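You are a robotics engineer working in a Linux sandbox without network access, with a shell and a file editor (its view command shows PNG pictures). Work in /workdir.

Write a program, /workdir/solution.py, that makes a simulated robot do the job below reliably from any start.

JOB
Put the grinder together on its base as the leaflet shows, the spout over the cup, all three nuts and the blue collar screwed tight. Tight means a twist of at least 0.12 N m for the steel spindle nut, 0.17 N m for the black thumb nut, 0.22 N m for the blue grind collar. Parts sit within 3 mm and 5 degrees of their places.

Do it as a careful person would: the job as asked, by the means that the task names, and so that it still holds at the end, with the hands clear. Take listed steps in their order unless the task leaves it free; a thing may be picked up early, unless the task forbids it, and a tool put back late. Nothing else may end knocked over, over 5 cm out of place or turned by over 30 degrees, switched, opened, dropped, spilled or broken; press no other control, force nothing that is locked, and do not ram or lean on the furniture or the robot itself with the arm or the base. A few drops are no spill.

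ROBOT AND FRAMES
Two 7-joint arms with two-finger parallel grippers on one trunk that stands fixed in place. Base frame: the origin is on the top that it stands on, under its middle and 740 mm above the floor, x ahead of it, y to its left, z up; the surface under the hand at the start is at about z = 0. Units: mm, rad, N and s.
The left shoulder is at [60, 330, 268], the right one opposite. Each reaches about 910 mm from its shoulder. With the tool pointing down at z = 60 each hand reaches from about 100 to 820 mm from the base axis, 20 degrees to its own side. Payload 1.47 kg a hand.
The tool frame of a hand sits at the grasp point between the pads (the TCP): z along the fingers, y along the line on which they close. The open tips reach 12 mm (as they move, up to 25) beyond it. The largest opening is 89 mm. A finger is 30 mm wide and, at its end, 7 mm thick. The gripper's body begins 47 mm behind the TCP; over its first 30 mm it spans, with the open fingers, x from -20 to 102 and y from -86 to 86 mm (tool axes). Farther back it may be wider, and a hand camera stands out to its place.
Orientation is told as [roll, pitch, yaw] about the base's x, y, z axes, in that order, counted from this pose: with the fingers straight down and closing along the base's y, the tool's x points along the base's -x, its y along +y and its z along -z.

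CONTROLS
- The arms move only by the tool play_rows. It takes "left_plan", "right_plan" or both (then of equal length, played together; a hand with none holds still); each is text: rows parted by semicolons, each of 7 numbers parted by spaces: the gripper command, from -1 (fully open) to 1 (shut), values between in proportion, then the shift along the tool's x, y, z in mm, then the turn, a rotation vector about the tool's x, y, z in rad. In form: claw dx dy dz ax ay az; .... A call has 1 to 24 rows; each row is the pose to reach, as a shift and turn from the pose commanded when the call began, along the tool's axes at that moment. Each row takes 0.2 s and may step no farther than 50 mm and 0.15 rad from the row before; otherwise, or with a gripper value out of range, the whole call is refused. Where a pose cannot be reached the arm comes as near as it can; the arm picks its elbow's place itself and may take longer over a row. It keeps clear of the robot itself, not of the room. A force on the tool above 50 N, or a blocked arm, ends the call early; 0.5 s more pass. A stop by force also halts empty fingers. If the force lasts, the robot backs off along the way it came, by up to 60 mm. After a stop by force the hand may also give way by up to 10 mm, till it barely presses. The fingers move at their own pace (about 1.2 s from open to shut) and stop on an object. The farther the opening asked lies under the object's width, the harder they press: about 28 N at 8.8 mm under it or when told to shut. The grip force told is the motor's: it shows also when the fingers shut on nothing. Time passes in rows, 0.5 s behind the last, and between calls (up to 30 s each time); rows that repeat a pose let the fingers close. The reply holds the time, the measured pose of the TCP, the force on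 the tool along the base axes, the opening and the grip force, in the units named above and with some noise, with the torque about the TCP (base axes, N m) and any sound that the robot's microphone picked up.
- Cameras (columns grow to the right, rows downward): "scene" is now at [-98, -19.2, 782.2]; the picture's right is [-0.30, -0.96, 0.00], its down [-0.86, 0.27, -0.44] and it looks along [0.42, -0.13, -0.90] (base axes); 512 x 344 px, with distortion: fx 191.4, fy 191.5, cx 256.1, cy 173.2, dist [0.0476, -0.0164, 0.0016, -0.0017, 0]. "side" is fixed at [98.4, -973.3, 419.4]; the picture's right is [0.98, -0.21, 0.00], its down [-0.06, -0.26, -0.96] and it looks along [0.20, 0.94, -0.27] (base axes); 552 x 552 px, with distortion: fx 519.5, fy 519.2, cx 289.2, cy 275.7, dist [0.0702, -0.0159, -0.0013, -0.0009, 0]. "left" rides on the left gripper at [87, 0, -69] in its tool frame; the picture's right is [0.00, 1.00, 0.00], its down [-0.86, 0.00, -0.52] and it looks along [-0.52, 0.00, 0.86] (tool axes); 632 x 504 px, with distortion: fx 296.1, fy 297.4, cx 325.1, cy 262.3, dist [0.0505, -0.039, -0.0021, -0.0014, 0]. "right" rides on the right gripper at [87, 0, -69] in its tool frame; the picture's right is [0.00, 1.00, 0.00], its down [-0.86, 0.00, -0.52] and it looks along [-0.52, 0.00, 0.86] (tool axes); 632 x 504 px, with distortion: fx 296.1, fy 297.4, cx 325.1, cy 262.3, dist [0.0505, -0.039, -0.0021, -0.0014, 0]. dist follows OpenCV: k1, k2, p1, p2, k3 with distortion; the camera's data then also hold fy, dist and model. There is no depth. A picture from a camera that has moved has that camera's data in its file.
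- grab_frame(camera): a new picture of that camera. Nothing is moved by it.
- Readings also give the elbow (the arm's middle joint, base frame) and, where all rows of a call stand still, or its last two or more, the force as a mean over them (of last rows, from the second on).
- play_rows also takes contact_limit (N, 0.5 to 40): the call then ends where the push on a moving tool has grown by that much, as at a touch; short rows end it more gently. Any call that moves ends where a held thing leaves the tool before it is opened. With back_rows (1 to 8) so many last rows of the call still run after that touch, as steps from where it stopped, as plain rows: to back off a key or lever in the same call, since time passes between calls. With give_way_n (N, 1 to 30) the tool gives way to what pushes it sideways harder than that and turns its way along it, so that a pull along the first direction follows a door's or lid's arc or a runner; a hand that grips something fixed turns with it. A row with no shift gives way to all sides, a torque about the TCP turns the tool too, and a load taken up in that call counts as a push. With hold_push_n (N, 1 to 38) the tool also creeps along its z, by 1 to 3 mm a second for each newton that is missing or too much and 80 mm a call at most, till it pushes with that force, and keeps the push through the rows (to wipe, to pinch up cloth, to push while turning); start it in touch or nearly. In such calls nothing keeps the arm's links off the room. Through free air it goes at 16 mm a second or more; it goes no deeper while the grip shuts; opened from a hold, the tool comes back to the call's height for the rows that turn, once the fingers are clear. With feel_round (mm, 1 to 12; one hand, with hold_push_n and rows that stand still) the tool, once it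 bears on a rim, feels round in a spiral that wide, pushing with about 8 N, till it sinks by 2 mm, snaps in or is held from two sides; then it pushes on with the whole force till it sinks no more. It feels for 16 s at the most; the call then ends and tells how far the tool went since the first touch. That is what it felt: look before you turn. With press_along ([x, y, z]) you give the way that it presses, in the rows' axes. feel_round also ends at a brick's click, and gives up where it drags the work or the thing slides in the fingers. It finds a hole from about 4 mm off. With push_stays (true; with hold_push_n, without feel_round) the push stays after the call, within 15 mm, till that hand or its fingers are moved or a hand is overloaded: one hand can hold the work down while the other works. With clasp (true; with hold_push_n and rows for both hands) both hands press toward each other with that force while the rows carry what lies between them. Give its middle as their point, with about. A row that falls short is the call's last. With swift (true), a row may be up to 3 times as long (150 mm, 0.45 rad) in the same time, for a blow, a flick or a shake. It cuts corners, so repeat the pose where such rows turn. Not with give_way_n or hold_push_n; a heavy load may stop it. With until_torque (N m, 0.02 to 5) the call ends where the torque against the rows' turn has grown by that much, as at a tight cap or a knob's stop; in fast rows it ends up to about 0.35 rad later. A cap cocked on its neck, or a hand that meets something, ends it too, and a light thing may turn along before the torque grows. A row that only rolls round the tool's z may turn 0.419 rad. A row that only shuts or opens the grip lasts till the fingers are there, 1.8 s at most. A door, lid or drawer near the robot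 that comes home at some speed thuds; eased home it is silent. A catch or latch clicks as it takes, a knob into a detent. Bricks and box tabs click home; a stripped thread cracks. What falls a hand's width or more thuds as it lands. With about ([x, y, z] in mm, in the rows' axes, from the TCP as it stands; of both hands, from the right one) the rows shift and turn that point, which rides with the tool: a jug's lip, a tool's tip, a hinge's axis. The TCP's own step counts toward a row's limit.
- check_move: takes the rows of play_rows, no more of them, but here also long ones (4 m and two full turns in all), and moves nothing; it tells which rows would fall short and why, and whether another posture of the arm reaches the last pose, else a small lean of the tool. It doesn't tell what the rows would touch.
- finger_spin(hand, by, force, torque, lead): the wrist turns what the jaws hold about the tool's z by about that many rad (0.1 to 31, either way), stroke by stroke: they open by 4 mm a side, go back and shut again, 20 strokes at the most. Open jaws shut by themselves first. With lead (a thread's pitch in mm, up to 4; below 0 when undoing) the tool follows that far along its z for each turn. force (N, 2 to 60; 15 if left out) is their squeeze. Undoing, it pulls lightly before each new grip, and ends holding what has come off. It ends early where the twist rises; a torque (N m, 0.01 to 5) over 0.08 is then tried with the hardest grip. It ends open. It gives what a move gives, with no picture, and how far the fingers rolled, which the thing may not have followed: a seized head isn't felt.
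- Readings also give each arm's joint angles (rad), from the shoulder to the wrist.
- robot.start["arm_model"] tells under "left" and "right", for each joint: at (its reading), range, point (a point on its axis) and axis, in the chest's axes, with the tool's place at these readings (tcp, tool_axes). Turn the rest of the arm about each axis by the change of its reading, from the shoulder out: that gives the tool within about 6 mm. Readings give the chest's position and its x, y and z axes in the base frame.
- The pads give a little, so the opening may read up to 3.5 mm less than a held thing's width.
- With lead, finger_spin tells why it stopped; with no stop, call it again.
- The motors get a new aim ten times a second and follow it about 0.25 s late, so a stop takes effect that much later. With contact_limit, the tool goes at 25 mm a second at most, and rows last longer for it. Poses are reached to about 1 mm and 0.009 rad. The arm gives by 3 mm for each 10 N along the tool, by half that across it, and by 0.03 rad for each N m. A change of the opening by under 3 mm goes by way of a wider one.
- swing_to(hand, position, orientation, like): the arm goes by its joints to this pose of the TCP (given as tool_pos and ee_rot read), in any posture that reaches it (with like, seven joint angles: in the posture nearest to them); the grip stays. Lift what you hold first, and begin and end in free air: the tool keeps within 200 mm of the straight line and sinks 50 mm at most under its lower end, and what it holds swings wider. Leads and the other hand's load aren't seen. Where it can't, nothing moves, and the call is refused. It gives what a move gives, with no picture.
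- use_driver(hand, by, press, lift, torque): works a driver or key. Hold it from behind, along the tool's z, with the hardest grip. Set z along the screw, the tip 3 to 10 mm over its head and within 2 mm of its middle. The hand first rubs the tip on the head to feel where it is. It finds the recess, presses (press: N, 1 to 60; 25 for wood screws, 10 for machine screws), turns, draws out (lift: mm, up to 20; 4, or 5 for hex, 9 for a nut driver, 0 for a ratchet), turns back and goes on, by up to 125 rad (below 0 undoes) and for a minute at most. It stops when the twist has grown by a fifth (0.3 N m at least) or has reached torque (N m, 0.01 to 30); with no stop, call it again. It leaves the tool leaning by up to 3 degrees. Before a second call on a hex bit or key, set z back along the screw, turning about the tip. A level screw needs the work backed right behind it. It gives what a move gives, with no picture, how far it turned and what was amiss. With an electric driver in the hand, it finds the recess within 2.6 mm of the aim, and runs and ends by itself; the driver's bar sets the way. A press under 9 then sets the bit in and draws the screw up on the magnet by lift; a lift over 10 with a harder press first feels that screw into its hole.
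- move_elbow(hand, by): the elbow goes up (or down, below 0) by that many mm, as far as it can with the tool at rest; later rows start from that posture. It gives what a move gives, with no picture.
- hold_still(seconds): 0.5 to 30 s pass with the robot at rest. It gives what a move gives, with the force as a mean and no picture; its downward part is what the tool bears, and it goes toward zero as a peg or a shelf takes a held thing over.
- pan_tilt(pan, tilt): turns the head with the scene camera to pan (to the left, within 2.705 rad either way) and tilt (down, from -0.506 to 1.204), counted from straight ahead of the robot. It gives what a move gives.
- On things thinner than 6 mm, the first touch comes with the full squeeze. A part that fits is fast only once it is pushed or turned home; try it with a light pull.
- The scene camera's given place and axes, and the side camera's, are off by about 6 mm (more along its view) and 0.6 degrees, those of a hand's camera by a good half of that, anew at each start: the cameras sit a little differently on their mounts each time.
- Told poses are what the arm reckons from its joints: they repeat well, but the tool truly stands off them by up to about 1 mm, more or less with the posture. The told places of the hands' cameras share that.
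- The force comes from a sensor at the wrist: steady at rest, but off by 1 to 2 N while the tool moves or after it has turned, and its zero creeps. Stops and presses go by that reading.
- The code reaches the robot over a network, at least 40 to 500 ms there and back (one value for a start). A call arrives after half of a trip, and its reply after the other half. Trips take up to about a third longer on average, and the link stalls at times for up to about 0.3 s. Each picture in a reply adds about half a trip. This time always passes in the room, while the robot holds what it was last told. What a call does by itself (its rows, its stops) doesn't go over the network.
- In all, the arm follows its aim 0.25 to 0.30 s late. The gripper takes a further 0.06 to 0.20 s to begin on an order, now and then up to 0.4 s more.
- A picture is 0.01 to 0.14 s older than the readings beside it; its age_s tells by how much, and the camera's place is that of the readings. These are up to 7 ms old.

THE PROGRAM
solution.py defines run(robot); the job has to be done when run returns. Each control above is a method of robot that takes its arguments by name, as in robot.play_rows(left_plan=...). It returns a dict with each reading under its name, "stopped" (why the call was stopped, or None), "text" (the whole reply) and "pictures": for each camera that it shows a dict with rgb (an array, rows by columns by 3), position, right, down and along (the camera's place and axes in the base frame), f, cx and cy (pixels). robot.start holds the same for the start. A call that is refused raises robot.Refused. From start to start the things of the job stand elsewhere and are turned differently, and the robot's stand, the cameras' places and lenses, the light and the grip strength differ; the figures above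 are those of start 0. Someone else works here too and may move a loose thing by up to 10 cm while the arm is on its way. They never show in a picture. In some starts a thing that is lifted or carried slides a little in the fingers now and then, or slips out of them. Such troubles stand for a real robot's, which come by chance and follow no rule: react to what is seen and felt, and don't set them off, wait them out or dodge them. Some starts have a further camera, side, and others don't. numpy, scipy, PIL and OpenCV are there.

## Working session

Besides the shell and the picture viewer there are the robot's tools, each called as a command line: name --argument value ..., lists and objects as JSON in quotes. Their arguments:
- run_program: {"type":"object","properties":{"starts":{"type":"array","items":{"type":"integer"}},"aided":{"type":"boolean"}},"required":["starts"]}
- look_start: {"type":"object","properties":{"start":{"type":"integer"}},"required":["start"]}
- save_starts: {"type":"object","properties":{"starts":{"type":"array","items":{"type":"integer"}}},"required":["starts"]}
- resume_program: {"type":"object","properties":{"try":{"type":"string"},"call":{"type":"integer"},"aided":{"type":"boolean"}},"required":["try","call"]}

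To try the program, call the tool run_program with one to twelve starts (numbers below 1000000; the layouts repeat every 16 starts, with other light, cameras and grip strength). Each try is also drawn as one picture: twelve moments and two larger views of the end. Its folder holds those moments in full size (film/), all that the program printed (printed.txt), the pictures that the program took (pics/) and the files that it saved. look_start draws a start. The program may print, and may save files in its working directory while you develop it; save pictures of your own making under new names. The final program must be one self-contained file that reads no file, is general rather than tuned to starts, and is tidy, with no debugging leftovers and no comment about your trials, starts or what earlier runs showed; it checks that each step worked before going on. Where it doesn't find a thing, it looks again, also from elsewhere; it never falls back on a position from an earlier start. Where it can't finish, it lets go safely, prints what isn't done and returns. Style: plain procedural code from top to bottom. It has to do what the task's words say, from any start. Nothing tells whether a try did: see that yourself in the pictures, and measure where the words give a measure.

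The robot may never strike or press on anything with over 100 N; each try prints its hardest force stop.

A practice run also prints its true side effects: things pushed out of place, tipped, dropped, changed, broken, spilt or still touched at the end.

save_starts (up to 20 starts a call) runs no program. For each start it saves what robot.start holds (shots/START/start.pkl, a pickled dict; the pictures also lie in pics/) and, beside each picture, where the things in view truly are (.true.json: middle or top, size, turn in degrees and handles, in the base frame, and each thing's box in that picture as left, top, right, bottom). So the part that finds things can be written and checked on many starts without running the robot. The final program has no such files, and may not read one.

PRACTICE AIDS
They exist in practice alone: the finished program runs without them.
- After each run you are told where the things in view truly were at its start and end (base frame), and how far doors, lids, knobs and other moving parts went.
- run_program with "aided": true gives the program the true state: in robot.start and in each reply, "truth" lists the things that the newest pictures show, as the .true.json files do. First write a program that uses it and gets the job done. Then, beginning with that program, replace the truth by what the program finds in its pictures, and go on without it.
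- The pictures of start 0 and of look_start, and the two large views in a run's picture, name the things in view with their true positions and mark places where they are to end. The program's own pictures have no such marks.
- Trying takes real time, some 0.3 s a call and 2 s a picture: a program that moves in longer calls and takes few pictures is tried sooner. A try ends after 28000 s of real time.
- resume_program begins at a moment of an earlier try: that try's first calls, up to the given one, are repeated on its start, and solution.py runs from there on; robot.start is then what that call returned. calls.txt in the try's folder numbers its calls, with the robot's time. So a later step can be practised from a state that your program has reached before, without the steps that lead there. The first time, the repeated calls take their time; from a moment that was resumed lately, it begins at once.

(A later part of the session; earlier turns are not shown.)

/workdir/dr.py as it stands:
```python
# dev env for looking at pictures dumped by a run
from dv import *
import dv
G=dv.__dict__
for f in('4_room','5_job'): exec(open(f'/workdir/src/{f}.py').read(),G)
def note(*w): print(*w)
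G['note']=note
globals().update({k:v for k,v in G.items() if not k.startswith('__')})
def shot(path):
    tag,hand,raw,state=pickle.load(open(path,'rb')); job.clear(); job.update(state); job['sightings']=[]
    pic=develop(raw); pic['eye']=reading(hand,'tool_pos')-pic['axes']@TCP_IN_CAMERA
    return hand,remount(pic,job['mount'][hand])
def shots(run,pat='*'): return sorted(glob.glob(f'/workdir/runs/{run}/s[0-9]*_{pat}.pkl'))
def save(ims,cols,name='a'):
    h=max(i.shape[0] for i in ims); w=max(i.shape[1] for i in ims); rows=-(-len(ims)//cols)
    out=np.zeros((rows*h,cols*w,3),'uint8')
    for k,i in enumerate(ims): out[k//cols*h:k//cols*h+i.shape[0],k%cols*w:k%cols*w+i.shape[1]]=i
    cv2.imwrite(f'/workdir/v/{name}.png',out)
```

```bash
cd /workdir && sed -n '/STEP ring/,$p' runs/022_start44/notes.txt | cut -c1-260 | head -80
```

```text
[881] STEP ring
[891]   close [(0.81, 'ring', [0.1, -0.0], 0, 0), (0.28, 'hopper', [-2.0, 0.7], 0, 0)]
[891]   grip ring right r 370 roll -0.2 tilt 0.0 room 22
[895]   low [-0.34  0.16 52.2 ] dz -0.2 shift [ 0.15 -0.03 -0.  ] 0.63
[897]   shut 55.2 [-0.34  0.   52.3 ] shift [ 0.16 -0.16 -0.  ] 0.0 0.6
[899]   stop play_rows stopped in row 8 (right hand): the held thing left the tool; the commanded pose is now the measured one
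[901]   LOST ring between [ 402.49 -190.72] [343.27 -93.63]
[913]   close [(0.58, 'ring', [0.5, -0.3], 38, 180), (0.46, 'hopper', [2.4, 0.1], 0, 0), (0.26, 'lid', [-0.8, -2.5], 0, 0), (0.25, 'ring', [-101.2, 41.6], 0, 0)]
[927]   examined 0.56 [ 427.02 -275.1    18.24] lean 180 lowest -0.8
[927]   grip ring right r 371 roll 1.4 tilt -0.6 room 25
[937]   low [-8.41  0.16 -8.06] dz -0.6 shift [ 0.5  -0.31 -0.34] 0.56
[939]   shut 56.1 [-8.33  0.36 -8.12] shift [ 0.48 -0.4  -0.33] -0.0 0.56
[949]   stop play_rows stopped in row 15 (right hand): the force on the tool changed by as much as was asked; the commanded pose now lies on the row's line, as far along as 
[950]   stop play_rows stopped in row 1 (right hand): the force on the tool changed by as much as was asked; the commanded pose now lies on the row's line, as far along as t
[950]   set down [ 406.55 -400.74   28.56    0.97    1.3 ] [ 0.35  0.34  2.24  0.   -0.  ] 56.1
[956]   straighten [-0.11  0.7  -0.72  2.44  1.49  1.75 -3.05] [-0.08 -0.28 -0.12  2.57 -0.04  0.85 -1.14]
[959]   close [(0.37, 'ring', [4.4, -0.8], 28, 90), (0.29, 'hopper', [11.0, 3.5], 0, 0), (0.24, 'ring', [3.2, -5.8], 0, 0)]
[967]   close [(0.32, 'ring', [-4.7, 1.9], 28, 91), (0.3, 'hopper', [-2.9, -1.9], 0, 0)]
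[980]   straighten [ 0.27 -0.67  0.6   2.52  0.38  1.22  0.28] [ 0.97 -0.55 -0.    2.54 -0.    1.14  0.63]
[981]   close [(0.3, 'ring', [12.3, -78.4], 28, 90)]
[992]   close [(0.32, 'ring', [-62.6, -42.9], 28, 89)]
[1004]   close [(0.33, 'ring', [-84.7, -38.6], 47, 123), (0.26, 'ring', [-2.8, 25.6], 28, 89)]
[1017]   straighten [ 0.11 -0.91 -0.49  2.36 -0.38  1.62  0.47] [-0.68 -0.75 -0.01  2.37 -0.01  1.52  0.01]
[1025]   close []
[1033]   travel miss left [-143.42   80.24  123.     -1.1     0.  ] [177.82 -89.94 184.5   -0.42  -0.  ] [ 1.11 -0.53  0.42  2.26  0.21  1.38 -0.09]
[1036]   straighten [ 1.11 -0.53  0.42  2.26  0.21  1.38 -0.09] [ 1.61 -0.47  0.03  2.26  0.01  1.35  0.11]
[1036]   travel miss left [-143.42   80.24  123.     -1.1     0.  ] [177.82 -89.84 184.7   -0.42   0.  ] [ 1.61 -0.47  0.03  2.26  0.01  1.35  0.11]
[1036]   close [(0.45, 'ring', [1.4, 2.7], 38, 180), (0.39, 'ring', [397.4, -28.7], 126, 131), (0.38, 'hopper', [2.5, -1.4], 0, 0), (0.34, 'ring', [128.0, -62.8], 28, 97)]
[1039]   travel miss left [-116.41   32.03  151.25   -3.71    0.  ] [150.81 -41.63 156.35   2.18   0.  ] [ 1.61 -0.47  0.03  2.26  0.01  1.35  0.11]
[1041]   straighten [ 1.61 -0.47  0.03  2.26  0.01  1.35  0.11] [ 1.61 -0.47  0.03  2.26  0.01  1.35  0.11]
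[1042]   travel miss left [-116.41   32.03  151.25   -3.71    0.  ] [150.81 -41.63 156.35   2.18   0.  ] [ 1.61 -0.47  0.03  2.26  0.01  1.35  0.11]
[1043]   travel miss left [-116.41   32.03  151.25   -1.11    0.  ] [150.81 -41.63 156.35  -0.42   0.  ] [ 1.61 -0.47  0.03  2.26  0.01  1.35  0.11]
[1045]   straighten [ 1.61 -0.47  0.03  2.26  0.01  1.35  0.11] [ 1.61 -0.47  0.03  2.26  0.01  1.35  0.11]
[1046]   travel miss left [-116.41   32.03  151.25   -1.11    0.  ] [150.81 -41.63 156.35  -0.42   0.  ] [ 1.61 -0.47  0.03  2.26  0.01  1.35  0.11]
[1046]   examined 0.46 [-119.7   33.    14.5] lean 180 lowest -4.5
[1046]   check [-117.61   28.75   31.3    -1.11   -0.6 ] left hand would fall short: row 1, 2, 3, 4, 5, 6, 7, 8 (row 1: the arm would meet the robot's body; short by 50.0 mm and 0.122 rad; no clear posture reaches the last pose from here; it does with the t
[1046]   check [-120.38   28.27   31.37   -1.71   -0.6 ] left hand would fall short: row 1, 2, 3, 4, 5, 6, 7, 8 (row 1: the arm would meet the robot's body; short by 49.0 mm and 0.105 rad; another posture of the arm reaches the last pose)
[1046]   check [-122.89   29.53   31.29   -2.31   -0.6 ] left hand would fall short: row 1, 2, 3, 4, 5, 6, 7, 8, 9, 10 (row 1: the arm would meet the robot's body; short by 38.0 mm and 0.122 rad; another posture of the arm reaches the last pose)
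[1046]   check [-124.37   31.92   31.4    -2.91   -0.6 ] left hand would fall short: row 1, 2, 3, 4, 5, 6, 7, 8, 9, 10, 11, 12, 13, 14, 15 (row 1: the arm would meet the robot's body; short by 24.0 mm and 0.122 rad; another posture of the arm reaches the la
[1046]   check [-118.94   31.45   31.34   -1.11   -0.45] left hand would fall short: row 1, 2, 3, 4, 5, 6, 7 (row 1: the arm would meet the robot's body; short by 59.0 mm and 0.105 rad; another posture of the arm reaches the last pose)
[1046]   check [-124.09   34.72   31.28   -3.51   -0.6 ] left hand would fall short: row 1, 2, 3, 4, 5, 6, 7, 8, 9, 10, 11, 12, 13, 14, 15, 16, 17, 18, 19 (row 1: the arm would meet the robot's body; short by 18.0 mm and 0.122 rad; another posture of the ar
[1046]   check [-119.68   37.71   31.28   -4.71   -0.6 ] left hand would fall short: row 1, 2, 3, 4, 5, 6, 7, 8, 9, 10, 11, 12, 13, 14, 15, 16 (row 1: the arm would meet the robot's body; short by 11.0 mm and 0.122 rad; another posture of the arm reaches th
[1046]   check [-119.95   31.25   31.42   -1.71   -0.45] left hand would fall short: row 1, 2, 3, 4, 5, 6, 7 (row 1: the arm would meet the robot's body; short by 59.0 mm and 0.105 rad; another posture of the arm reaches the last pose)
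[1046]   check [-122.41   36.99   31.44   -4.11   -0.6 ] left hand would fall short: row 1, 2, 3, 4, 5, 6, 7, 8, 9, 10, 11, 12, 13, 14 (row 1: the arm would meet the robot's body; short by 13.0 mm and 0.105 rad; another posture of the arm reaches the last p
[1046]   check [-120.86   31.73   31.33   -2.31   -0.45] left hand would fall short: row 1, 2, 3, 4, 5, 6, 7, 8, 9, 10 (row 1: the arm would meet the robot's body; short by 38.0 mm and 0.122 rad; another posture of the arm reaches the last pose)
[1046]   check [-118.35   34.1    31.37    0.69   -0.45] left hand would fall short: row 1, 2, 3, 4, 5, 6, 7, 8, 9, 10, 11, 12 (row 1: the arm would meet the robot's body; short by 14.0 mm and 0.105 rad; another posture of the arm reaches the last pose)
[1046]   check [-121.43   32.6    31.45   -2.91   -0.45] left hand would fall short: row 1, 2, 3, 4, 5, 6, 7, 8, 9, 10, 11, 12, 13, 14 (row 1: the arm would meet the robot's body; short by 26.0 mm and 0.122 rad; another posture of the arm reaches the last p
[1046]   check [-120.38   34.4    30.7    -1.11   -0.3 ] left hand would fall short: row 1, 2, 3, 4, 5, 6, 7 (row 1: the arm would meet the robot's body; short by 59.0 mm and 0.105 rad; no clear posture reaches the last pose from here; it does with the tool
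[1046]   check [-119.02   34.58   31.32   -5.11   -0.45] left hand would fall short: row 1, 2, 3, 4, 5, 6, 7, 8, 9, 10, 11, 12, 13, 14, 15, 16, 17 (row 1: the arm would meet the robot's body; short by 10.0 mm and 0.122 rad; another posture of the arm reache
[1046]   check [-115.73   24.92   27.45   -1.11    0.  ] left hand would fall short: row 1, 2, 3, 4, 5, 6, 7 (row 1: the arm would meet the robot's body; short by 59.0 mm and 0.07 rad; another posture of the arm reaches the last pose)
[1046]   check [-121.3    33.63   31.32   -3.51   -0.45] left hand would fall short: row 1, 2, 3, 4, 5, 6, 7, 8, 9, 10, 11, 12, 13, 14, 15, 16, 17, 18, 19 (row 1: the arm would meet the robot's body; short by 18.0 mm and 0.122 rad; another posture of the ar
[1046]   check [-119.48   34.52   30.79   -1.71   -0.3 ] left hand would fall short: row 1, 2, 3, 4, 5, 6, 7 (row 1: the arm would meet the robot's body; short by 61.0 mm and 0.07 rad; another posture of the arm reaches the last pose)
[1046]   check [-115.5    35.21   31.32    0.49   -0.6 ] left hand would fall short: row 1, 2, 3, 4, 5, 6, 7, 8, 9, 10, 11, 12, 13, 14, 15, 16, 17, 18, 19 (row 1: the arm would meet the robot's body; short by 17.0 mm and 0.122 rad; another posture of the ar
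[1046]   check [-120.05   34.77   31.5    -4.51   -0.45] left hand would fall short: row 1, 2, 3, 4, 5, 6, 7, 8, 9, 10, 11, 12, 13, 14, 15 (row 1: the arm would meet the robot's body; short by 11.0 mm and 0.105 rad; another posture of the arm reaches the la
[1046]   check [-120.99   24.09   27.54   -1.71    0.  ] left hand would fall short: row 1, 2, 3, 4, 5, 6, 7 (row 1: the arm would meet the robot's body; short by 61.0 mm and 0.035 rad; another posture of the arm reaches the last pose)
[1046]   check [-118.64   34.15   30.69   -2.31   -0.3 ] left hand would fall short: row 1, 2, 3, 4, 5, 6, 7, 8, 9 (row 1: the arm would meet the robot's body; short by 43.0 mm and 0.122 rad; another posture of the arm reaches the last pose)
[1046]   check [-125.79   26.38   27.44   -2.31    0.  ] left hand would fall short: row 1, 2, 3, 4, 5, 6, 7, 8, 9 (row 1: the arm would meet the robot's body; short by 44.0 mm and 0.105 rad; another posture of the arm reaches the last pose)
[1046]   check [-111.06   35.53   27.49    0.29    0.  ] left hand would fall short: row 1, 2, 3, 4, 5, 6, 7, 8, 9, 10, 11, 12, 13, 14, 15, 16, 17 (row 1: the arm would meet the robot's body; short by 19.0 mm and 0.105 rad; another posture of the arm reache
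[1046]   check [-120.9    32.02   30.73    0.69   -0.3 ] left hand would fall short: row 1, 2, 3, 4, 5, 6, 7, 8, 9, 10, 11, 12 (row 1: the arm would meet the robot's body; short by 16.0 mm and 0.122 rad; another posture of the arm reaches the last pose)
[1046]   check [-118.21   33.34   30.82   -2.91   -0.3 ] left hand would fall short: row 1, 2, 3, 4, 5, 6, 7, 8, 9, 10, 11, 12, 13, 14 (row 1: the arm would meet the robot's body; short by 25.0 mm and 0.122 rad; another posture of the arm reaches the last p
[1056]   travel miss left [-127.99   12.1   330.     -2.1     0.  ] [162.39 -21.7  -22.4    0.58   0.  ] [ 1.61 -0.47  0.03  2.26  0.01  1.35  0.11]
[1058]   straighten [ 1.61 -0.47  0.03  2.26  0.01  1.35  0.11] [ 1.61 -0.47  0.03  2.26  0.01  1.35  0.11]
[1059]   travel miss left [-127.99   12.1   330.     -2.1     0.  ] [162.39 -21.7  -22.4    0.58   0.  ] [ 1.61 -0.47  0.03  2.26  0.01  1.35  0.11]
[1063]   travel miss left [-141.36   82.72  123.     -1.1     0.  ] [175.76 -92.32 184.6   -0.42   0.  ] [ 1.61 -0.47  0.03  2.26  0.01  1.35  0.11]
[1065]   straighten [ 1.61 -0.47  0.03  2.26  0.01  1.35  0.11] [ 1.61 -0.47  0.03  2.26  0.01  1.35  0.11]
[1066]   travel miss left [-141.36   82.72  123.     -1.1     0.  ] [175.76 -92.32 184.6   -0.42   0.  ] [ 1.61 -0.47  0.03  2.26  0.01  1.35  0.11]
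[1066]   close [(0.46, 'lid', [-7.7, 3.2], 0, 0), (0.45, 'ring', [0.2, -0.2], 38, 180), (0.38, 'ring', [398.4, -31.6], 126, 135), (0.36, 'hopper', [1.3, -3.0], 0, 0)]
[1069]   travel miss left [-115.42   31.61  151.25   -3.7     0.  ] [149.82 -41.21 156.35   2.18   0.  ] [ 1.61 -0.47  0.03  2.26  0.01  1.35  0.11]
[1071]   straighten [ 1.61 -0.47  0.03  2.26  0.01  1.35  0.11] [ 1.61 -0.47  0.03  2.26  0.01  1.35  0.11]
[1072]   travel miss left [-115.42   31.61  151.25   -3.7     0.  ] [149.82 -41.21 156.35   2.18   0.  ] [ 1.61 -0.47  0.03  2.26  0.01  1.35  0.11]
[1073]   travel miss left [-115.42   31.61  151.25   -1.1     0.  ] [149.82 -41.21 156.35  -0.42   0.  ] [ 1.61 -0.47  0.03  2.26  0.01  1.35  0.11]
[1075]   straighten [ 1.61 -0.47  0.03  2.26  0.01  1.35  0.11] [ 1.61 -0.47  0.03  2.26  0.01  1.35  0.11]
[1076]   travel miss left [-115.42   31.61  151.25   -1.1     0.  ] [149.82 -41.21 156.35  -0.42   0.  ] [ 1.61 -0.47  0.03  2.26  0.01  1.35  0.11]
[1076]   examined 0.45 [-119.9    33.58   13.58] lean 180 lowest -5.4
[1076]   check [-117.82   29.33   31.3    -1.12   -0.6 ] left hand would fall short: row 1, 2, 3, 4, 5, 6, 7, 8 (row 1: the arm would meet the robot's body; short by 50.0 mm and 0.122 rad; another posture of the arm reaches the last pose)
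[1076]   check [-120.59   28.85   31.37   -1.72   -0.6 ] left hand would fall short: row 1, 2, 3, 4, 5, 6, 7, 8 (row 1: the arm would meet the robot's body; short by 49.0 mm and 0.105 rad; another posture of the arm reaches the last pose)
[1076]   check [-123.1    30.11   31.29   -2.32   -0.6 ] left hand would fall short: row 1, 2, 3, 4, 5, 6, 7, 8, 9, 10 (row 1: the arm would meet the robot's body; short by 38.0 mm and 0.122 rad; another posture of the arm reaches the last pose)
[1076]   check [-124.58   32.51   31.4    -2.92   -0.6 ] left hand would fall short: row 1, 2, 3, 4, 5, 6, 7, 8, 9, 10, 11, 12, 13, 14, 15 (row 1: the arm would meet the robot's body; short by 24.0 mm and 0.122 rad; another posture of the arm reaches the la
[1076]   check [-119.14   32.03   31.34   -1.12   -0.45] left hand would fall short: row 1, 2, 3, 4, 5, 6, 7 (row 1: the arm would meet the robot's body; short by 59.0 mm and 0.105 rad; another posture of the arm reaches the last pose)
[1076]   check [-124.29   35.3    31.28   -3.52   -0.6 ] left hand would fall short: row 1, 2, 3, 4, 5, 6, 7, 8, 9, 10, 11, 12, 13, 14, 15, 16, 17, 18, 19 (row 1: the arm would meet the robot's body; short by 18.0 mm and 0.122 rad; another posture of the ar
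```

```bash
cd /workdir && grep -A8 "grip sweeper" runs/022_*/notes.txt | grep "grip sweeper\|shut\|gap\|low" | grep -v start33 | cut -c10-170 | head -50; python3 - <<'E'
from dr import *
ims=[]
for p in shots('022_start33','*sweeper')[:14]:
    hand,pic=shot(p); im=pic['image'][...,::-1].copy(); im=cv2.resize(im[60:460,120:520],(330,330),interpolation=cv2.INTER_AREA); cv2.putText(im,os.path.basename(p)[:-4],(2,14),0,.5,(0,255,255)); ims.append(im)
save(ims,5)
E
```

```text
start32/notes.txt:[160]   grip sweeper right r 270 roll -1.0 tilt 0.0 room 16
start32/notes.txt-[164]   low [-0.35 -0.27 25.6 ] dz 0.4 shift [ 0.1  -0.07  0.  ] 0.59
start32/notes.txt-[166]   shut 44.9 [-0.43 -0.   25.8 ] shift [0.08 0.04 0.  ] 0.0 0.55
start34/notes.txt:[178]   grip sweeper left r 199 roll 0.6 tilt -0.15 room 21
start34/notes.txt-[184]   low [ 9.17 -0.22 25.1 ] dz 0.0 shift [-0.19  0.09  0.03] 0.63
start34/notes.txt-[186]   shut 44.5 [ 9.1  -0.   25.21] shift [-0.2   0.02  0.03] 0.0 0.6
start34/notes.txt:[203]   grip sweeper left r 272 roll 0.2 tilt 0.0 room 33
start34/notes.txt-[208]   low [ 0.22 -0.36 25.1 ] dz -0.1 shift [-0.19 -0.1  -0.  ] 0.62
start34/notes.txt-[210]   shut 44.8 [ 0.31 -0.   25.3 ] shift [-0.32 -0.08 -0.  ] 0.0 0.58
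start36/notes.txt:[199]   grip sweeper right r 344 roll 0.6 tilt 0.0 room 47
start36/notes.txt-[204]   low [ 0.25 -0.12 24.5 ] dz -0.7 shift [-0.5  -0.14  0.  ] 0.61
start36/notes.txt-[206]   shut 45.6 [ 0.19 -0.   24.8 ] shift [-0.52  0.04  0.  ] 0.0 0.61
start37/notes.txt:[171]   grip sweeper right r 119 roll 0.0 tilt -0.45 room 38
start37/notes.txt-[176]   low [11.66 -0.51 25.46] dz -0.4 shift [ 0.17 -0.18 -0.09] 0.6
start37/notes.txt-[178]   shut 45.5 [11.57 -0.   25.73] shift [ 0.05 -0.11 -0.02] 0.0 0.64
start37/notes.txt:[192]   grip sweeper right r 317 roll 0.2 tilt 0.0 room 26
start37/notes.txt-[197]   low [ 0.21 -0.1  24.4 ] dz -0.8 shift [ 0.01 -0.21  0.  ] 0.62
start37/notes.txt-[199]   shut 45.5 [-0.64 -0.   25.1 ] shift [-0.36  0.03  0.  ] 0.0 0.59
start38/notes.txt:[189]   grip sweeper right r 166 roll -0.4 tilt -0.3 room 19
start38/notes.txt-[194]   low [10.22  0.14 25.61] dz -0.1 shift [-0.42 -0.55  0.13] 0.63
start38/notes.txt-[197]   gap 20.0
start38/notes.txt:[205]   grip sweeper right r 170 roll -2.0 tilt 0.3 room 21
start38/notes.txt-[213]   low [-10.68  -0.41  26.11] dz 0.5 shift [-0.49  0.03 -0.15] 0.69
start38/notes.txt-[216]   shut 45.5 [-10.55  -0.    26.15] shift [-0.51  0.04 -0.16] 0.0 0.65
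start38/notes.txt:[233]   grip sweeper right r 333 roll 0.0 tilt 0.0 room 28
start38/notes.txt-[238]   low [-0.44  0.06 25.7 ] dz 0.5 shift [0.03 0.39 0.  ] 0.69
start38/notes.txt-[240]   shut 45.5 [-0.79  0.   26.  ] shift [0.28 0.03 0.  ] 0.0 0.68
start39/notes.txt:[212]   grip sweeper right r 488 roll -2.8 tilt 0.0 room 71
start39/notes.txt-[217]   low [ 0.35  0.69 25.3 ] dz 0.1 shift [0.19 0.03 0.  ] 0.6
start39/notes.txt-[219]   shut 40.7 [ 1.56  0.   27.69] shift [-0.17  0.14  0.  ] 0.0 0.53
start41/notes.txt:[239]   grip sweeper right r 411 roll -0.4 tilt 0.0 room 39
start41/notes.txt-[244]   low [-0.96  0.23 25.6 ] dz 0.4 shift [0.07 0.06 0.  ] 0.68
start41/notes.txt-[246]   shut 44.0 [-0.12  0.   25.6 ] shift [-0.08  0.17 -0.  ] 0.0 0.65
start43/notes.txt:[218]   grip sweeper right r 230 roll 0.2 tilt 0.0 room 25
start43/notes.txt-[222]   low [-0.62  0.03 25.3 ] dz 0.1 shift [0.16 0.42 0.  ] 0.66
start43/notes.txt-[225]   shut 45.6 [-0.66 -0.   25.4 ] shift [ 0.05 -0.13  0.  ] 0.0 0.61
start44/notes.txt:[170]   grip sweeper left r 303 roll 1.2 tilt 0.0 room 18
start44/notes.txt-[176]   low [ 0.34 -0.07 25.7 ] dz 0.5 shift [-0.    0.25  0.  ] 0.64
start44/notes.txt-[178]   shut 44.3 [ 0.33 -0.   25.8 ] shift [ 0.03 -0.08 -0.  ] 0.0 0.64
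start45/notes.txt:[189]   grip sweeper right r 459 roll 0.2 tilt 0.0 room 18
start45/notes.txt-[193]   low [ 0.06 -0.49 25.  ] dz -0.2 shift [0.3  0.15 0.  ] 0.63
start45/notes.txt-[196]   shut 44.9 [ 0.06 -0.   25.2 ] shift [ 0.21 -0.18  0.  ] 0.0 0.59
start62/notes.txt:[348]   grip sweeper right r 376 roll 0.0 tilt 0.0 room 19
start62/notes.txt-[354]   low [ 0.27  0.03 25.3 ] dz 0.1 shift [-0.31  0.28  0.  ] 0.6
start62/notes.txt-[356]   shut 45.2 [ 0.07  0.   25.7 ] shift [-0.35  0.14 -0.  ] 0.0 0.61
```

View /workdir/v/a.png

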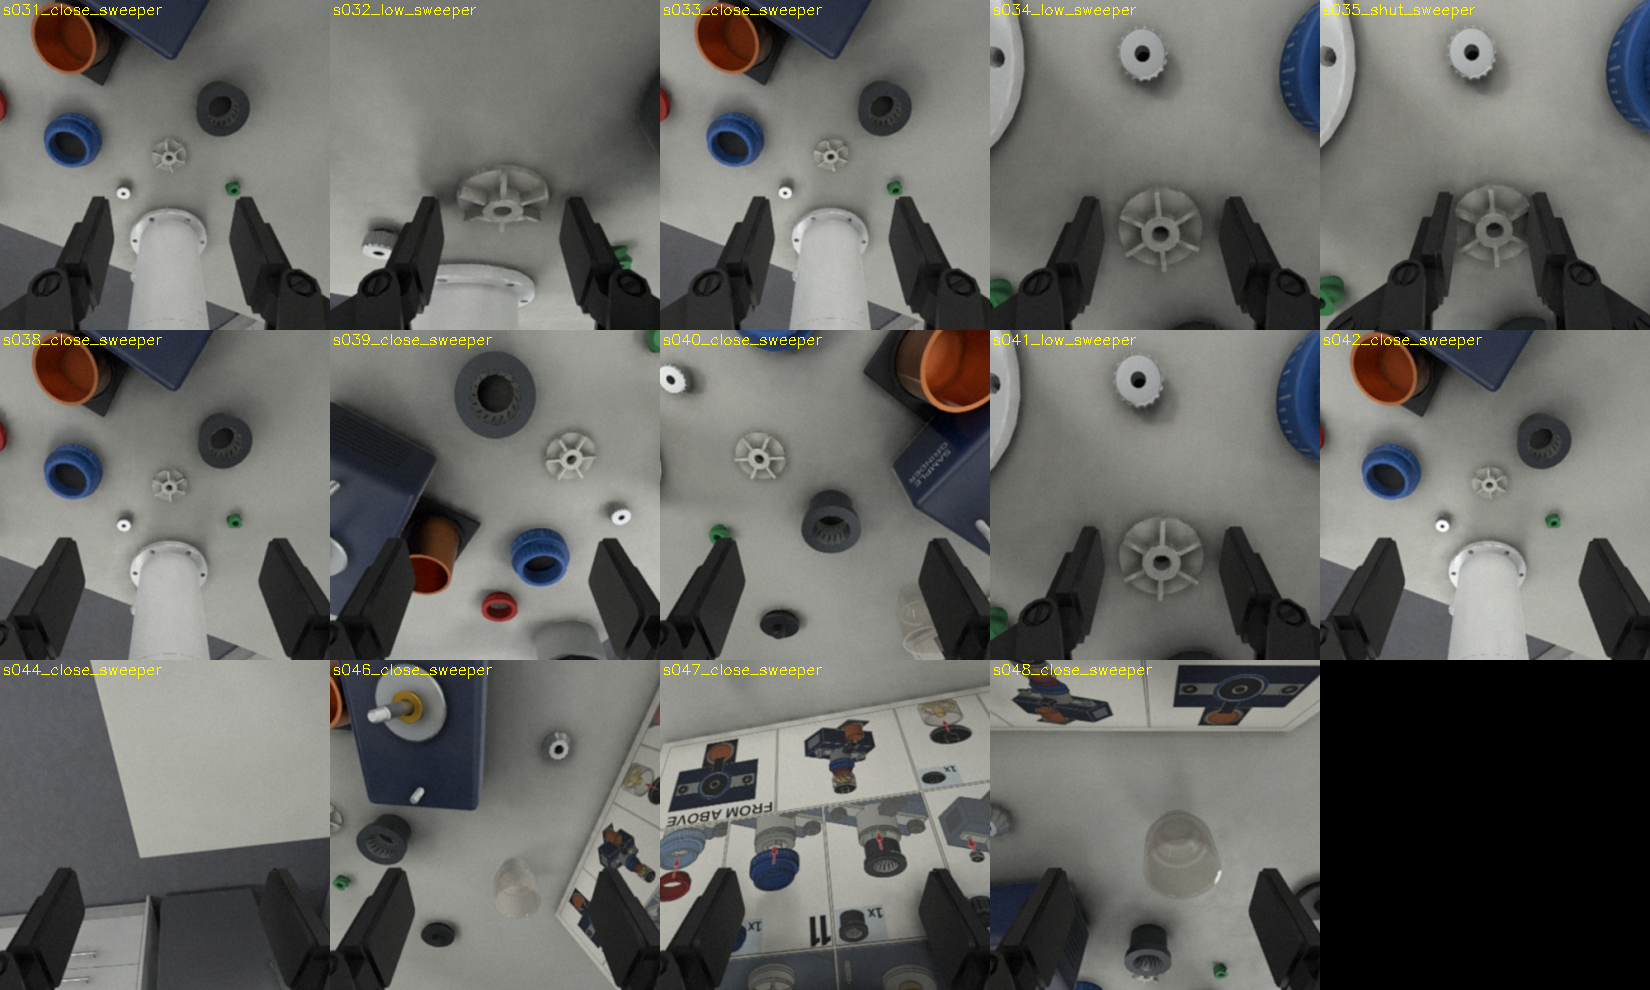

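```bash
cd /workdir && tail -12 runs/022_start33/notes.txt | cut -c1-250; tail -c 3500 runs/022_start33/replies.txt | cut -c1-600; echo ------; tail -12 runs/022_start44/notes.txt | cut -c1-250; tail -3 runs/022_start33/calls.txt | cut -c1-300
```

```text
[790]   close [(0.3, 'sweeper', [61.5, 73.2], 23, 92), (0.25, 'sweeper', [-35.8, -11.9], 18, 135)]
[806]   close [(0.48, 'sweeper', [-69.6, -53.5], 23, 87), (0.29, 'sweeper', [150.6, 159.3], 18, 127)]
[818]   straighten [-1.   -1.09  0.49  2.48  0.43  1.68  2.54] [-0.46 -0.89  0.22  2.49  0.17  1.53  2.92]
[819]   close [(0.3, 'sweeper', [374.3, 246.3], 97, 128), (0.29, 'sweeper', [139.3, -24.7], 23, 89)]
[837]   straighten [ 2.06 -1.01  0.54  2.36  0.46  1.7  -0.6 ] [ 2.47 -0.86  0.34  2.39  0.26  1.58 -0.33]
[839]   travel miss right [ 40.22 -80.78 330.     1.65   0.  ] [-100.22  -30.22    0.4     0.42   -0.  ] [ 2.   -0.79  0.04  2.4   0.04  1.54 -0.04]
[841]   straighten [ 2.   -0.79  0.04  2.4   0.04  1.54 -0.04] [ 2.   -0.79  0.05  2.4   0.04  1.54 -0.04]
[842]   travel miss right [ 40.22 -80.78 330.     1.65   0.  ] [-100.42  -30.42    0.4     0.42   -0.  ] [ 2.   -0.79  0.05  2.4   0.04  1.54 -0.04]
[845]   travel miss right [290.82 -80.58 173.7   -0.32   0.  ] [-351.02  -30.62  156.6     2.39   -0.  ] [ 2.   -0.79  0.05  2.4   0.04  1.54 -0.04]
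[847]   straighten [ 2.   -0.79  0.05  2.4   0.04  1.54 -0.04] [ 2.   -0.79  0.05  2.4   0.04  1.54 -0.04]
[848]   travel miss right [290.82 -80.58 173.7   -0.32   0.  ] [-351.02  -30.62  156.7     2.39   -0.  ] [ 2.   -0.79  0.05  2.4   0.04  1.54 -0.04]
[848]   close [(0.42, 'sweeper', [10.4, -2.5], 79, 0), (0.32, 'sweeper', [-67.0, 62.5], 10, 180)]

chest position: [0.0, 0.0, 267.9]
chest axes: [[1.0, 0.0, 0.0], [0.0, 1.0, 0.0], [0.0, 0.0, 1.0]]
head pan, tilt: [-0.199, 1.094]

>>> grab_frame {'camera': 'right'}
taken

>>> play_rows {'right_plan': '-1.0000 4.5528 14.3984 5.4392 -0.0020 0.0001 0.1205; -1.0000 8.2616 29.3107 10.8774 -0.0020 0.0002 0.2411; -1.0000 11.0829 44.6867 16.3147 -0.0020 0.0004 0.3616; -1.0000 12.9762 60.4727 21.7511 -0.0020 0.0005 0.4822; -1.0000 13.9045 76.6121 27.1868 -0.0019 0.0006 0.6027; -1.0000 13.8340 93.0453 32.6220 -0.0019 0.0007 0.7233; -1.0000 12.7348 109.7103 38.0567 -0.0019 0.0008 0.8438; -1.0000 10.5808 126.5423 43.4910 -0.0018 0.0010 0.9644; -1.0000 7.3500 143.4746 48.9251 -0.0018 0.0011 1.0849; -1.0000 3.0246 160.4385 54.3592 -0.0018 0.0012 1.2055; -1.0000 -2.4089 177.3
clock: 849.4
left_tool_pos: [259.3, 496.3, 329.0]
left_ee_rot: [-0.002, 0.0, -2.44]
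left_force: [-0.1, -0.3, -0.1]
left_torque: [0.04, -0.01, 0.01]
left_finger_gap: 88.8
left_gripper_force: 0.0
left_joint angles: [-0.677, -0.756, -0.01, 2.382, -0.01, 1.515, 0.017]
left_elbow: [-67.2, 228.1, 517.1]
right_tool_pos: [-60.2, -111.2, 330.4]
right_ee_rot: [-0.002, 0.0, -1.068]
right_force: [-0.1, -0.1, 0.1]
right_torque: [0.01, -0.02, -0.01]
right_finger_gap: 88.8
right_gripper_force: 0.1
right_joint angles: [1.998, -0.792, 0.047, 2.396, 0.035, 1.538, -0.044]
right_elbow: [128.8, -487.1, 511.1]
right hand out of reach, approached as far as the arm can: row 1 (row 1: the arm would meet the robot's body; short by 16.0 mm and 0.122 rad)
right joints allow a turn about the tool's z of: [0.0, -3.665]
chest position: [0.0, 0.0, 267.9]
chest axes: [[1.0, 0.0, 0.0], [0.0, 1.0, 0.0], [0.0, 0.0, 1.0]]
head pan, tilt: [-0.199, 1.094]

>>> play_rows {'right_plan': '-1.0000 -1.3787 30.0805 -0.0428 -0.0020 0.0001 0.1206; -1.0000 -6.3753 59.8301 -0.0849 -0.0020 0.0002 0.2412; -1.0000 -14.9300 88.8146 -0.1255 -0.0020 0.0004 0.3618; -1.0000 -26.9311 116.6092 -0.1637 -0.0020 0.0005 0.4824; -1.0000 -42.2162 142.8050 -0.1987 -0.0019 0.0006 0.6030; -1.0000 -60.5747 167.0149 -0.2297 -0.0019 0.0007 0.7235; -1.0000 -81.7501 188.8792 -0.2560 -0.0019 0.0008 0.8441; -1.0000 -105.4443 208.0714 -0.2770 -0.0018 0.0010 0.9647; -1.0000 -131.3213 224.3025 -0.2921 -0.0018 0.0011 1.0853; -1.0000 -159.0121 237.3257 -0.3007 -0.0018 0.0012 1.2059; -1
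clock: 850.3
left_tool_pos: [259.3, 496.3, 329.0]
left_ee_rot: [-0.002, 0.0, -2.44]
left_force: [0.0, -0.4, -0.2]
left_torque: [0.04, -0.01, 0.01]
left_finger_gap: 88.8
left_gripper_force: 0.1
left_joint angles: [-0.677, -0.756, -0.01, 2.382, -0.01, 1.515, 0.017]
left_elbow: [-67.2, 228.1, 517.1]
right_tool_pos: [-60.2, -111.2, 330.4]
right_ee_rot: [-0.002, 0.0, -1.068]
right_force: [-0.2, 0.1, 0.0]
right_torque: [-0.01, -0.04, -0.01]
right_finger_gap: 88.8
right_gripper_force: 0.1
right_joint angles: [1.998, -0.792, 0.047, 2.396, 0.035, 1.538, -0.044]
right_elbow: [128.8, -487.1, 511.1]
right hand out of reach, approached as far as the arm can: row 1 (row 1: the arm would meet the robot's body; short by 30.0 mm and 0.122 rad)
right joints allow a turn about the tool's z of: [0.0, -3.665]
chest position: [0.0, 0.0, 267.9]
chest axes: [[1.0, 0.0, 0.0], [0.0, 1.0, 0.0], [0.0, 0.0, 1.0]]
head pan, tilt: [-0.199, 1.094]
------
[1162]   travel miss right [ 258.86 -497.5   330.     -0.7     0.  ] [-307.86  427.   -178.8     1.16   -0.  ] [ 1.9  -0.57  0.07  2.79  0.04  0.93  1.47]
[1164]   straighten [ 1.9  -0.57  0.07  2.79  0.04  0.93  1.47] [ 1.83 -0.58  0.13  2.79  0.09  0.93  1.43]
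[1164]   travel miss right [ 258.86 -497.5   330.     -0.7     0.  ] [-307.86  426.8  -179.      1.16   -0.  ] [ 1.84 -0.58  0.13  2.79  0.09  0.93  1.43]
[1165]   travel miss right [ 258.86 -497.5   330.     -0.7     0.  ] [-307.86  426.8  -179.      1.16   -0.  ] [ 1.84 -0.58  0.13  2.79  0.09  0.93  1.43]
[1168]   straighten [ 1.84 -0.58  0.13  2.79  0.09  0.93  1.43] [ 1.79 -0.58  0.18  2.79  0.12  0.93  1.41]
[1168]   travel miss right [ 258.86 -497.5   330.     -0.7     0.  ] [-307.86  426.7  -179.2     1.16   -0.  ] [ 1.79 -0.58  0.18  2.79  0.12  0.93  1.41]
[1169]   travel miss right [ 258.86 -497.5   330.     -0.7     0.  ] [-307.86  426.7  -179.2     1.16   -0.  ] [ 1.79 -0.58  0.18  2.79  0.12  0.93  1.41]
[1171]   straighten [ 1.79 -0.58  0.18  2.79  0.12  0.93  1.41] [ 1.9  -0.57  0.06  2.79  0.04  0.93  1.47]
[1172]   travel miss right [ 258.86 -497.5   330.     -0.7     0.  ] [-307.66  427.1  -179.1     1.16   -0.  ] [ 1.9  -0.57  0.07  2.79  0.04  0.93  1.47]
[1173]   travel miss right [ 258.86 -497.5   330.     -0.7     0.  ] [-307.56  427.1  -179.1     1.16   -0.  ] [ 1.9  -0.57  0.07  2.79  0.04  0.93  1.47]
[1175]   straighten [ 1.9  -0.57  0.07  2.79  0.04  0.93  1.47] [ 1.87 -0.57  0.09  2.79  0.07  0.93  1.45]
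[1176]   travel miss right [ 258.86 -497.5   330.     -0.7     0.  ] [-307.56  427.1  -179.1     1.16   -0.  ] [ 1.87 -0.57  0.09  2.79  0.07  0.93  1.45]
439 847.5 s grab_frame
440 849.4 s play_rows
441 850.3 s play_rows
```

```bash
cd /workdir && for s in 32 34 36 37 38 39 41 43 45 62; do echo "== $s"; grep -v "stop play_rows stopped in row.*force on the tool changed\|stop finger_spin" runs/022_start$s/notes.txt | grep "LOST\|SLID\|SOUND\|NOT SEEN\|travel miss\|gap\|examined\|stop \|regain\|insert [123]\|refused\|check" | cut -c1-170; done
```

```text
== 32
[178]   insert 1 [ 0.75  0.64 -0.1 ] [-0.2  0.   0.7]
[1082]   SLID
[1108]   SLID
== 34
[501]   travel miss left [387.89 176.69 215.18  -0.78   0.  ] [354.41  -2.99 -12.28   1.56   0.  ] [ 0.25  1.1  -0.1   0.43  0.09  1.62  0.98]
[515]   insert 1 [ 0.29 -0.62 20.65] [ 0.  -0.1 -2.5]
[525]   stop play_rows stopped in row 2 (left hand): it sank and bears again, or is held from two sides; the commanded pose is now the measured one
[525]   insert 2 [ 0.    0.   12.37] [ 0.5  0.1 -2.6]
[526]   insert 3 [ 0.85 -0.05 12.99] [ 0.1  0.  -2. ]
[528]   SLID
[565]   insert 1 [-0.32  0.1  21.15] [-0.3 -0.3 -2.2]
[576]   stop play_rows stopped in row 2 (left hand): it sank and bears again, or is held from two sides; the commanded pose is now the measured one
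[576]   insert 2 [ 0.    0.   -1.18] [-0.4 -0.2 -1.6]
[1108]   insert 1 [0.2  0.23 2.2 ] [-0.4  0.3  0. ]
[1126]   insert 2 [0.   0.   0.01] [ 1.9 -2.6  1.9]
[1150]   SLID
== 36
[511]   insert 1 [ 0.36 -0.52 21.1 ] [ 0.4 -0.1 -2.1]
[516]   stop play_rows stopped in row 2 (left hand): it sank and bears again, or is held from two sides; the commanded pose is now the measured one
[516]   insert 2 [ 0.   0.  -0.4] [ 0.2  0.1 -1.3]
[570]   insert 1 [-0.44 -0.08 -0.65] [-0.2  0.2  0.1]
[768]   insert 1 [ 0.06 -0.14  5.55] [-0.2  0.9  0.1]
[771]   stop play_rows stopped in row 2 (left hand): it sank and bears again, or is held from two sides; the commanded pose is now the measured one
[771]   insert 2 [ 0.   0.  -0.9] [ 0.3 -0.3  0.8]
== 37
[158]   insert 1 [ 0.48 -0.13 45.4 ] [0.  0.  0.6]
[162]   stop play_rows stopped in row 2 (right hand): it sank and bears again, or is held from two sides; the commanded pose is now the measured one
[162]   insert 2 [ 0.   0.  -0.4] [-0.1  0.   0.7]
[511]   insert 1 [ 0.73 -0.37 20.7 ] [-0.1 -0.1 -2.1]
[530]   insert 2 [ 0.   0.  -4.3] [-8.4  5.3  9.5]
[772]   insert 1 [ 0.26  0.19 -0.65] [0.5 1.1 0.4]
== 38
[182]   insert 1 [0.63 0.62 0.45] [-0.5 -0.2  0.7]
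[197]   gap 20.0
[559]   insert 1 [ 0.66 -0.9  20.05] [ 0.   0.2 -2.4]
[562]   stop play_rows stopped in row 2 (left hand): it sank and bears again, or is held from two sides; the commanded pose is now the measured one
[562]   insert 2 [ 0.    0.   -2.25] [-0.5  0.7 -1.4]
[586]   insert 1 [-0.04  0.21 -0.6 ] [0.7 0.4 0.5]
== 39
[189]   insert 1 [ 0.23  0.44 -0.1 ] [2.5 0.1 2.2]
[287]   insert 1 [ 0.62 -0.25 10.1 ] [0.3 0.9 0.5]
[290]   stop play_rows stopped in row 2 (left hand): it sank and bears again, or is held from two sides; the commanded pose is now the measured one
[290]   insert 2 [ 0.    0.   -0.05] [1.1 0.5 0.7]
[528]   insert 1 [ 0.16 -0.6  21.  ] [ 0.4  0.4 -2.4]
[532]   stop play_rows stopped in row 2 (left hand): it sank and bears again, or is held from two sides; the commanded pose is now the measured one
[532]   insert 2 [ 0.   0.  -0.4] [ 0.3  0.  -1.9]
== 41
[125]   stop play_rows stopped in row 8 (left hand): the held thing left the tool; the commanded pose is now the measured one
[127]   LOST cup between [299.86 447.51] [408.93 254.65]
[165]   examined 0.74 [352.07 298.16  28.92] lean 0 lowest -0.1
[191]   insert 1 [-0.06 -0.04  4.41] [ 0.2 -0.4 -0.8]
[198]   stop play_rows stopped in row 2 (left hand): it sank and bears again, or is held from two sides; the commanded pose is now the measured one
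[198]   insert 2 [0.   0.   0.58] [-0.3 -0.8  1.2]
[355]   insert 1 [-0.36  0.33 -0.05] [-0.3  0.4  0.5]
[537]   insert 1 [ 0.79 -0.28 21.05] [ 0.1 -0.1 -2.2]
[549]   stop play_rows stopped in row 2 (left hand): it sank and bears again, or is held from two sides; the commanded pose is now the measured one
[549]   insert 2 [ 0.    0.   14.63] [-1.2  0.2 -1. ]
[551]   insert 3 [ 0.83 -0.13 17.05] [ 0.9  0.2 -1.6]
[552]   SLID
[583]   insert 1 [-0.48 -0.73 -0.3 ] [-1.2  0.2  0. ]
[787]   insert 1 [ 0.86 -0.03  5.7 ] [-0.2  0.1  0.6]
[790]   stop play_rows stopped in row 2 (left hand): it sank and bears again, or is held from two sides; the commanded pose is now the measured one
[790]   insert 2 [ 0.   0.  -0.4] [ 0.4 -0.6  0.5]
[1128]   SLID
== 43
[334]   insert 1 [0.41 0.12 0.05] [ 1.4 -1.7  2.3]
[795]   insert 1 [-0.09 -0.16 -0.9 ] [-1.1  0.2  0.5]
== 45
[1103]   insert 1 [-0.22  0.24  0.  ] [0.7 0.2 0.7]
[1157]   insert 1 [-0.07  0.39 11.85] [-0.4 -0.3  0.4]
[1175]   insert 2 [ 0.    0.   10.96] [ 0.4 -0.1  9.3]
[1176]   insert 3 [-2.29  0.06 10.65] [-0.2  0.  -0.5]
[1178]   SLID
== 62
[224]   check [  54.25 -410.21   34.22   -1.64   -0.6 ] right hand would fall short: row 7 (row 7: the arm would meet the robot's body; short by 8.0 mm and 0.0 rad; no cl
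[249]   check [  55.26 -409.79   34.22   -1.63   -0.6 ] right hand would fall short: row 7 (row 7: the arm would meet the robot's body; short by 7.0 mm and 0.0 rad; no cl
[249]   check [  53.11 -415.63   31.39    1.37    0.9 ] right hand would fall short: row 16 (row 16: the arm would meet the robot's body; short by 6.0 mm and 0.0 rad; no 
[274]   check [  54.66 -410.03   34.22   -1.64   -0.6 ] right hand would fall short: row 7 (row 7: the arm would meet the robot's body; short by 6.0 mm and 0.0 rad; no cl
[274]   check [  52.46 -415.85   31.39    1.36    0.9 ] right hand would fall short: row 16 (row 16: the arm would meet the robot's body; short by 5.0 mm and 0.0 rad; no 
[274]   check [  56.07 -416.09   31.39   -4.64    0.9 ] right hand would fall short: row 15, 16 (row 15: joint 1, 7 at its end (1 is at the shoulder); short by 51.0 mm an
[274]   check [  58.53 -409.11   34.22   -1.04   -0.6 ] right hand would fall short: row 8, 9 (row 8: the arm would meet the robot's body; short by 22.0 mm and 0.0 rad; n
[274]   check [  50.95 -408.6    34.22   -2.24   -0.6 ] right hand would fall short: row 8, 9 (row 8: the arm would meet the robot's body; short by 27.0 mm and 0.0 rad; n
[274]   check [  62.61 -417.9    27.97   -4.24    1.1 ] right hand would fall short: row 14 (row 14: the arm would meet the robot's body; short by 16.0 mm and 0.0 rad; no
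[274]   check [  64.14 -420.88   23.48   -4.24    1.3 ] right hand would fall short: row 15 (row 15: the arm would meet the robot's body; short by 10.0 mm and 0.0 rad; no
[274]   check [  45.85 -412.16   31.39    0.76    0.9 ] right hand would fall short: row 12, 13 (row 12: the arm would meet the robot's body; short by 24.0 mm and 0.0 rad
[392]   insert 1 [ 0.52 -0.07 27.6 ] [ 0.3  0.6 -0.4]
[400]   stop play_rows stopped in row 2 (right hand): it sank and bears again, or is held from two sides; the commanded pose is now the measured one
[400]   insert 2 [ 0.    0.   -0.09] [ 0.6 -0.4  0.7]
[407]   check [ 120.57 -242.36   35.02    0.58   -0.45] right hand would fall short: row 7 (row 7: the arm would meet the robot's body; short by 6.0 mm and 0.0 rad; no cl
[490]   stop play_rows stopped in row 8 (right hand): the held thing left the tool; the commanded pose is now the measured one
[491]   LOST spindle nut between [148.91 -52.01] [ 269.27 -107.68]
[523]   examined 0.56 [167.43 -44.31   5.93] lean 0 lowest -0.6
[539]   stop play_rows stopped in row 11 (right hand): the held thing left the tool; the commanded pose is now the measured one
[541]   LOST spindle nut between [167.43 -44.31] [ 323.44 -149.96]
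[572]   examined 0.59 [250.65 -85.28   5.55] lean 0 lowest -0.9
[791]   insert 1 [-0.03  0.27 20.05] [ 0.2  0.2 -2.1]
[796]   stop play_rows stopped in row 2 (right hand): it sank and bears again, or is held from two sides; the commanded pose is now the measured one
[796]   insert 2 [ 0.    0.   -1.95] [ 0.1 -0.1 -2. ]
[1388]   stop play_rows stopped in row 14 (right hand): the held thing left the tool; the commanded pose is now the measured one
[1390]   LOST hopper between [ 227.84 -588.25] [ 378.68 -333.25]
[1426]   examined 0.58 [ 352.74 -441.51   33.39] lean 0 lowest -0.6
[1477]   stop play_rows stopped in row 11 (left hand): the held thing left the tool; the commanded pose is now the measured one
[1478]   LOST guard between [452.32 148.94] [421.86 -70.99]
[1526]   examined 0.75 [454.96  59.42  11.93] lean 0 lowest -0.1
```

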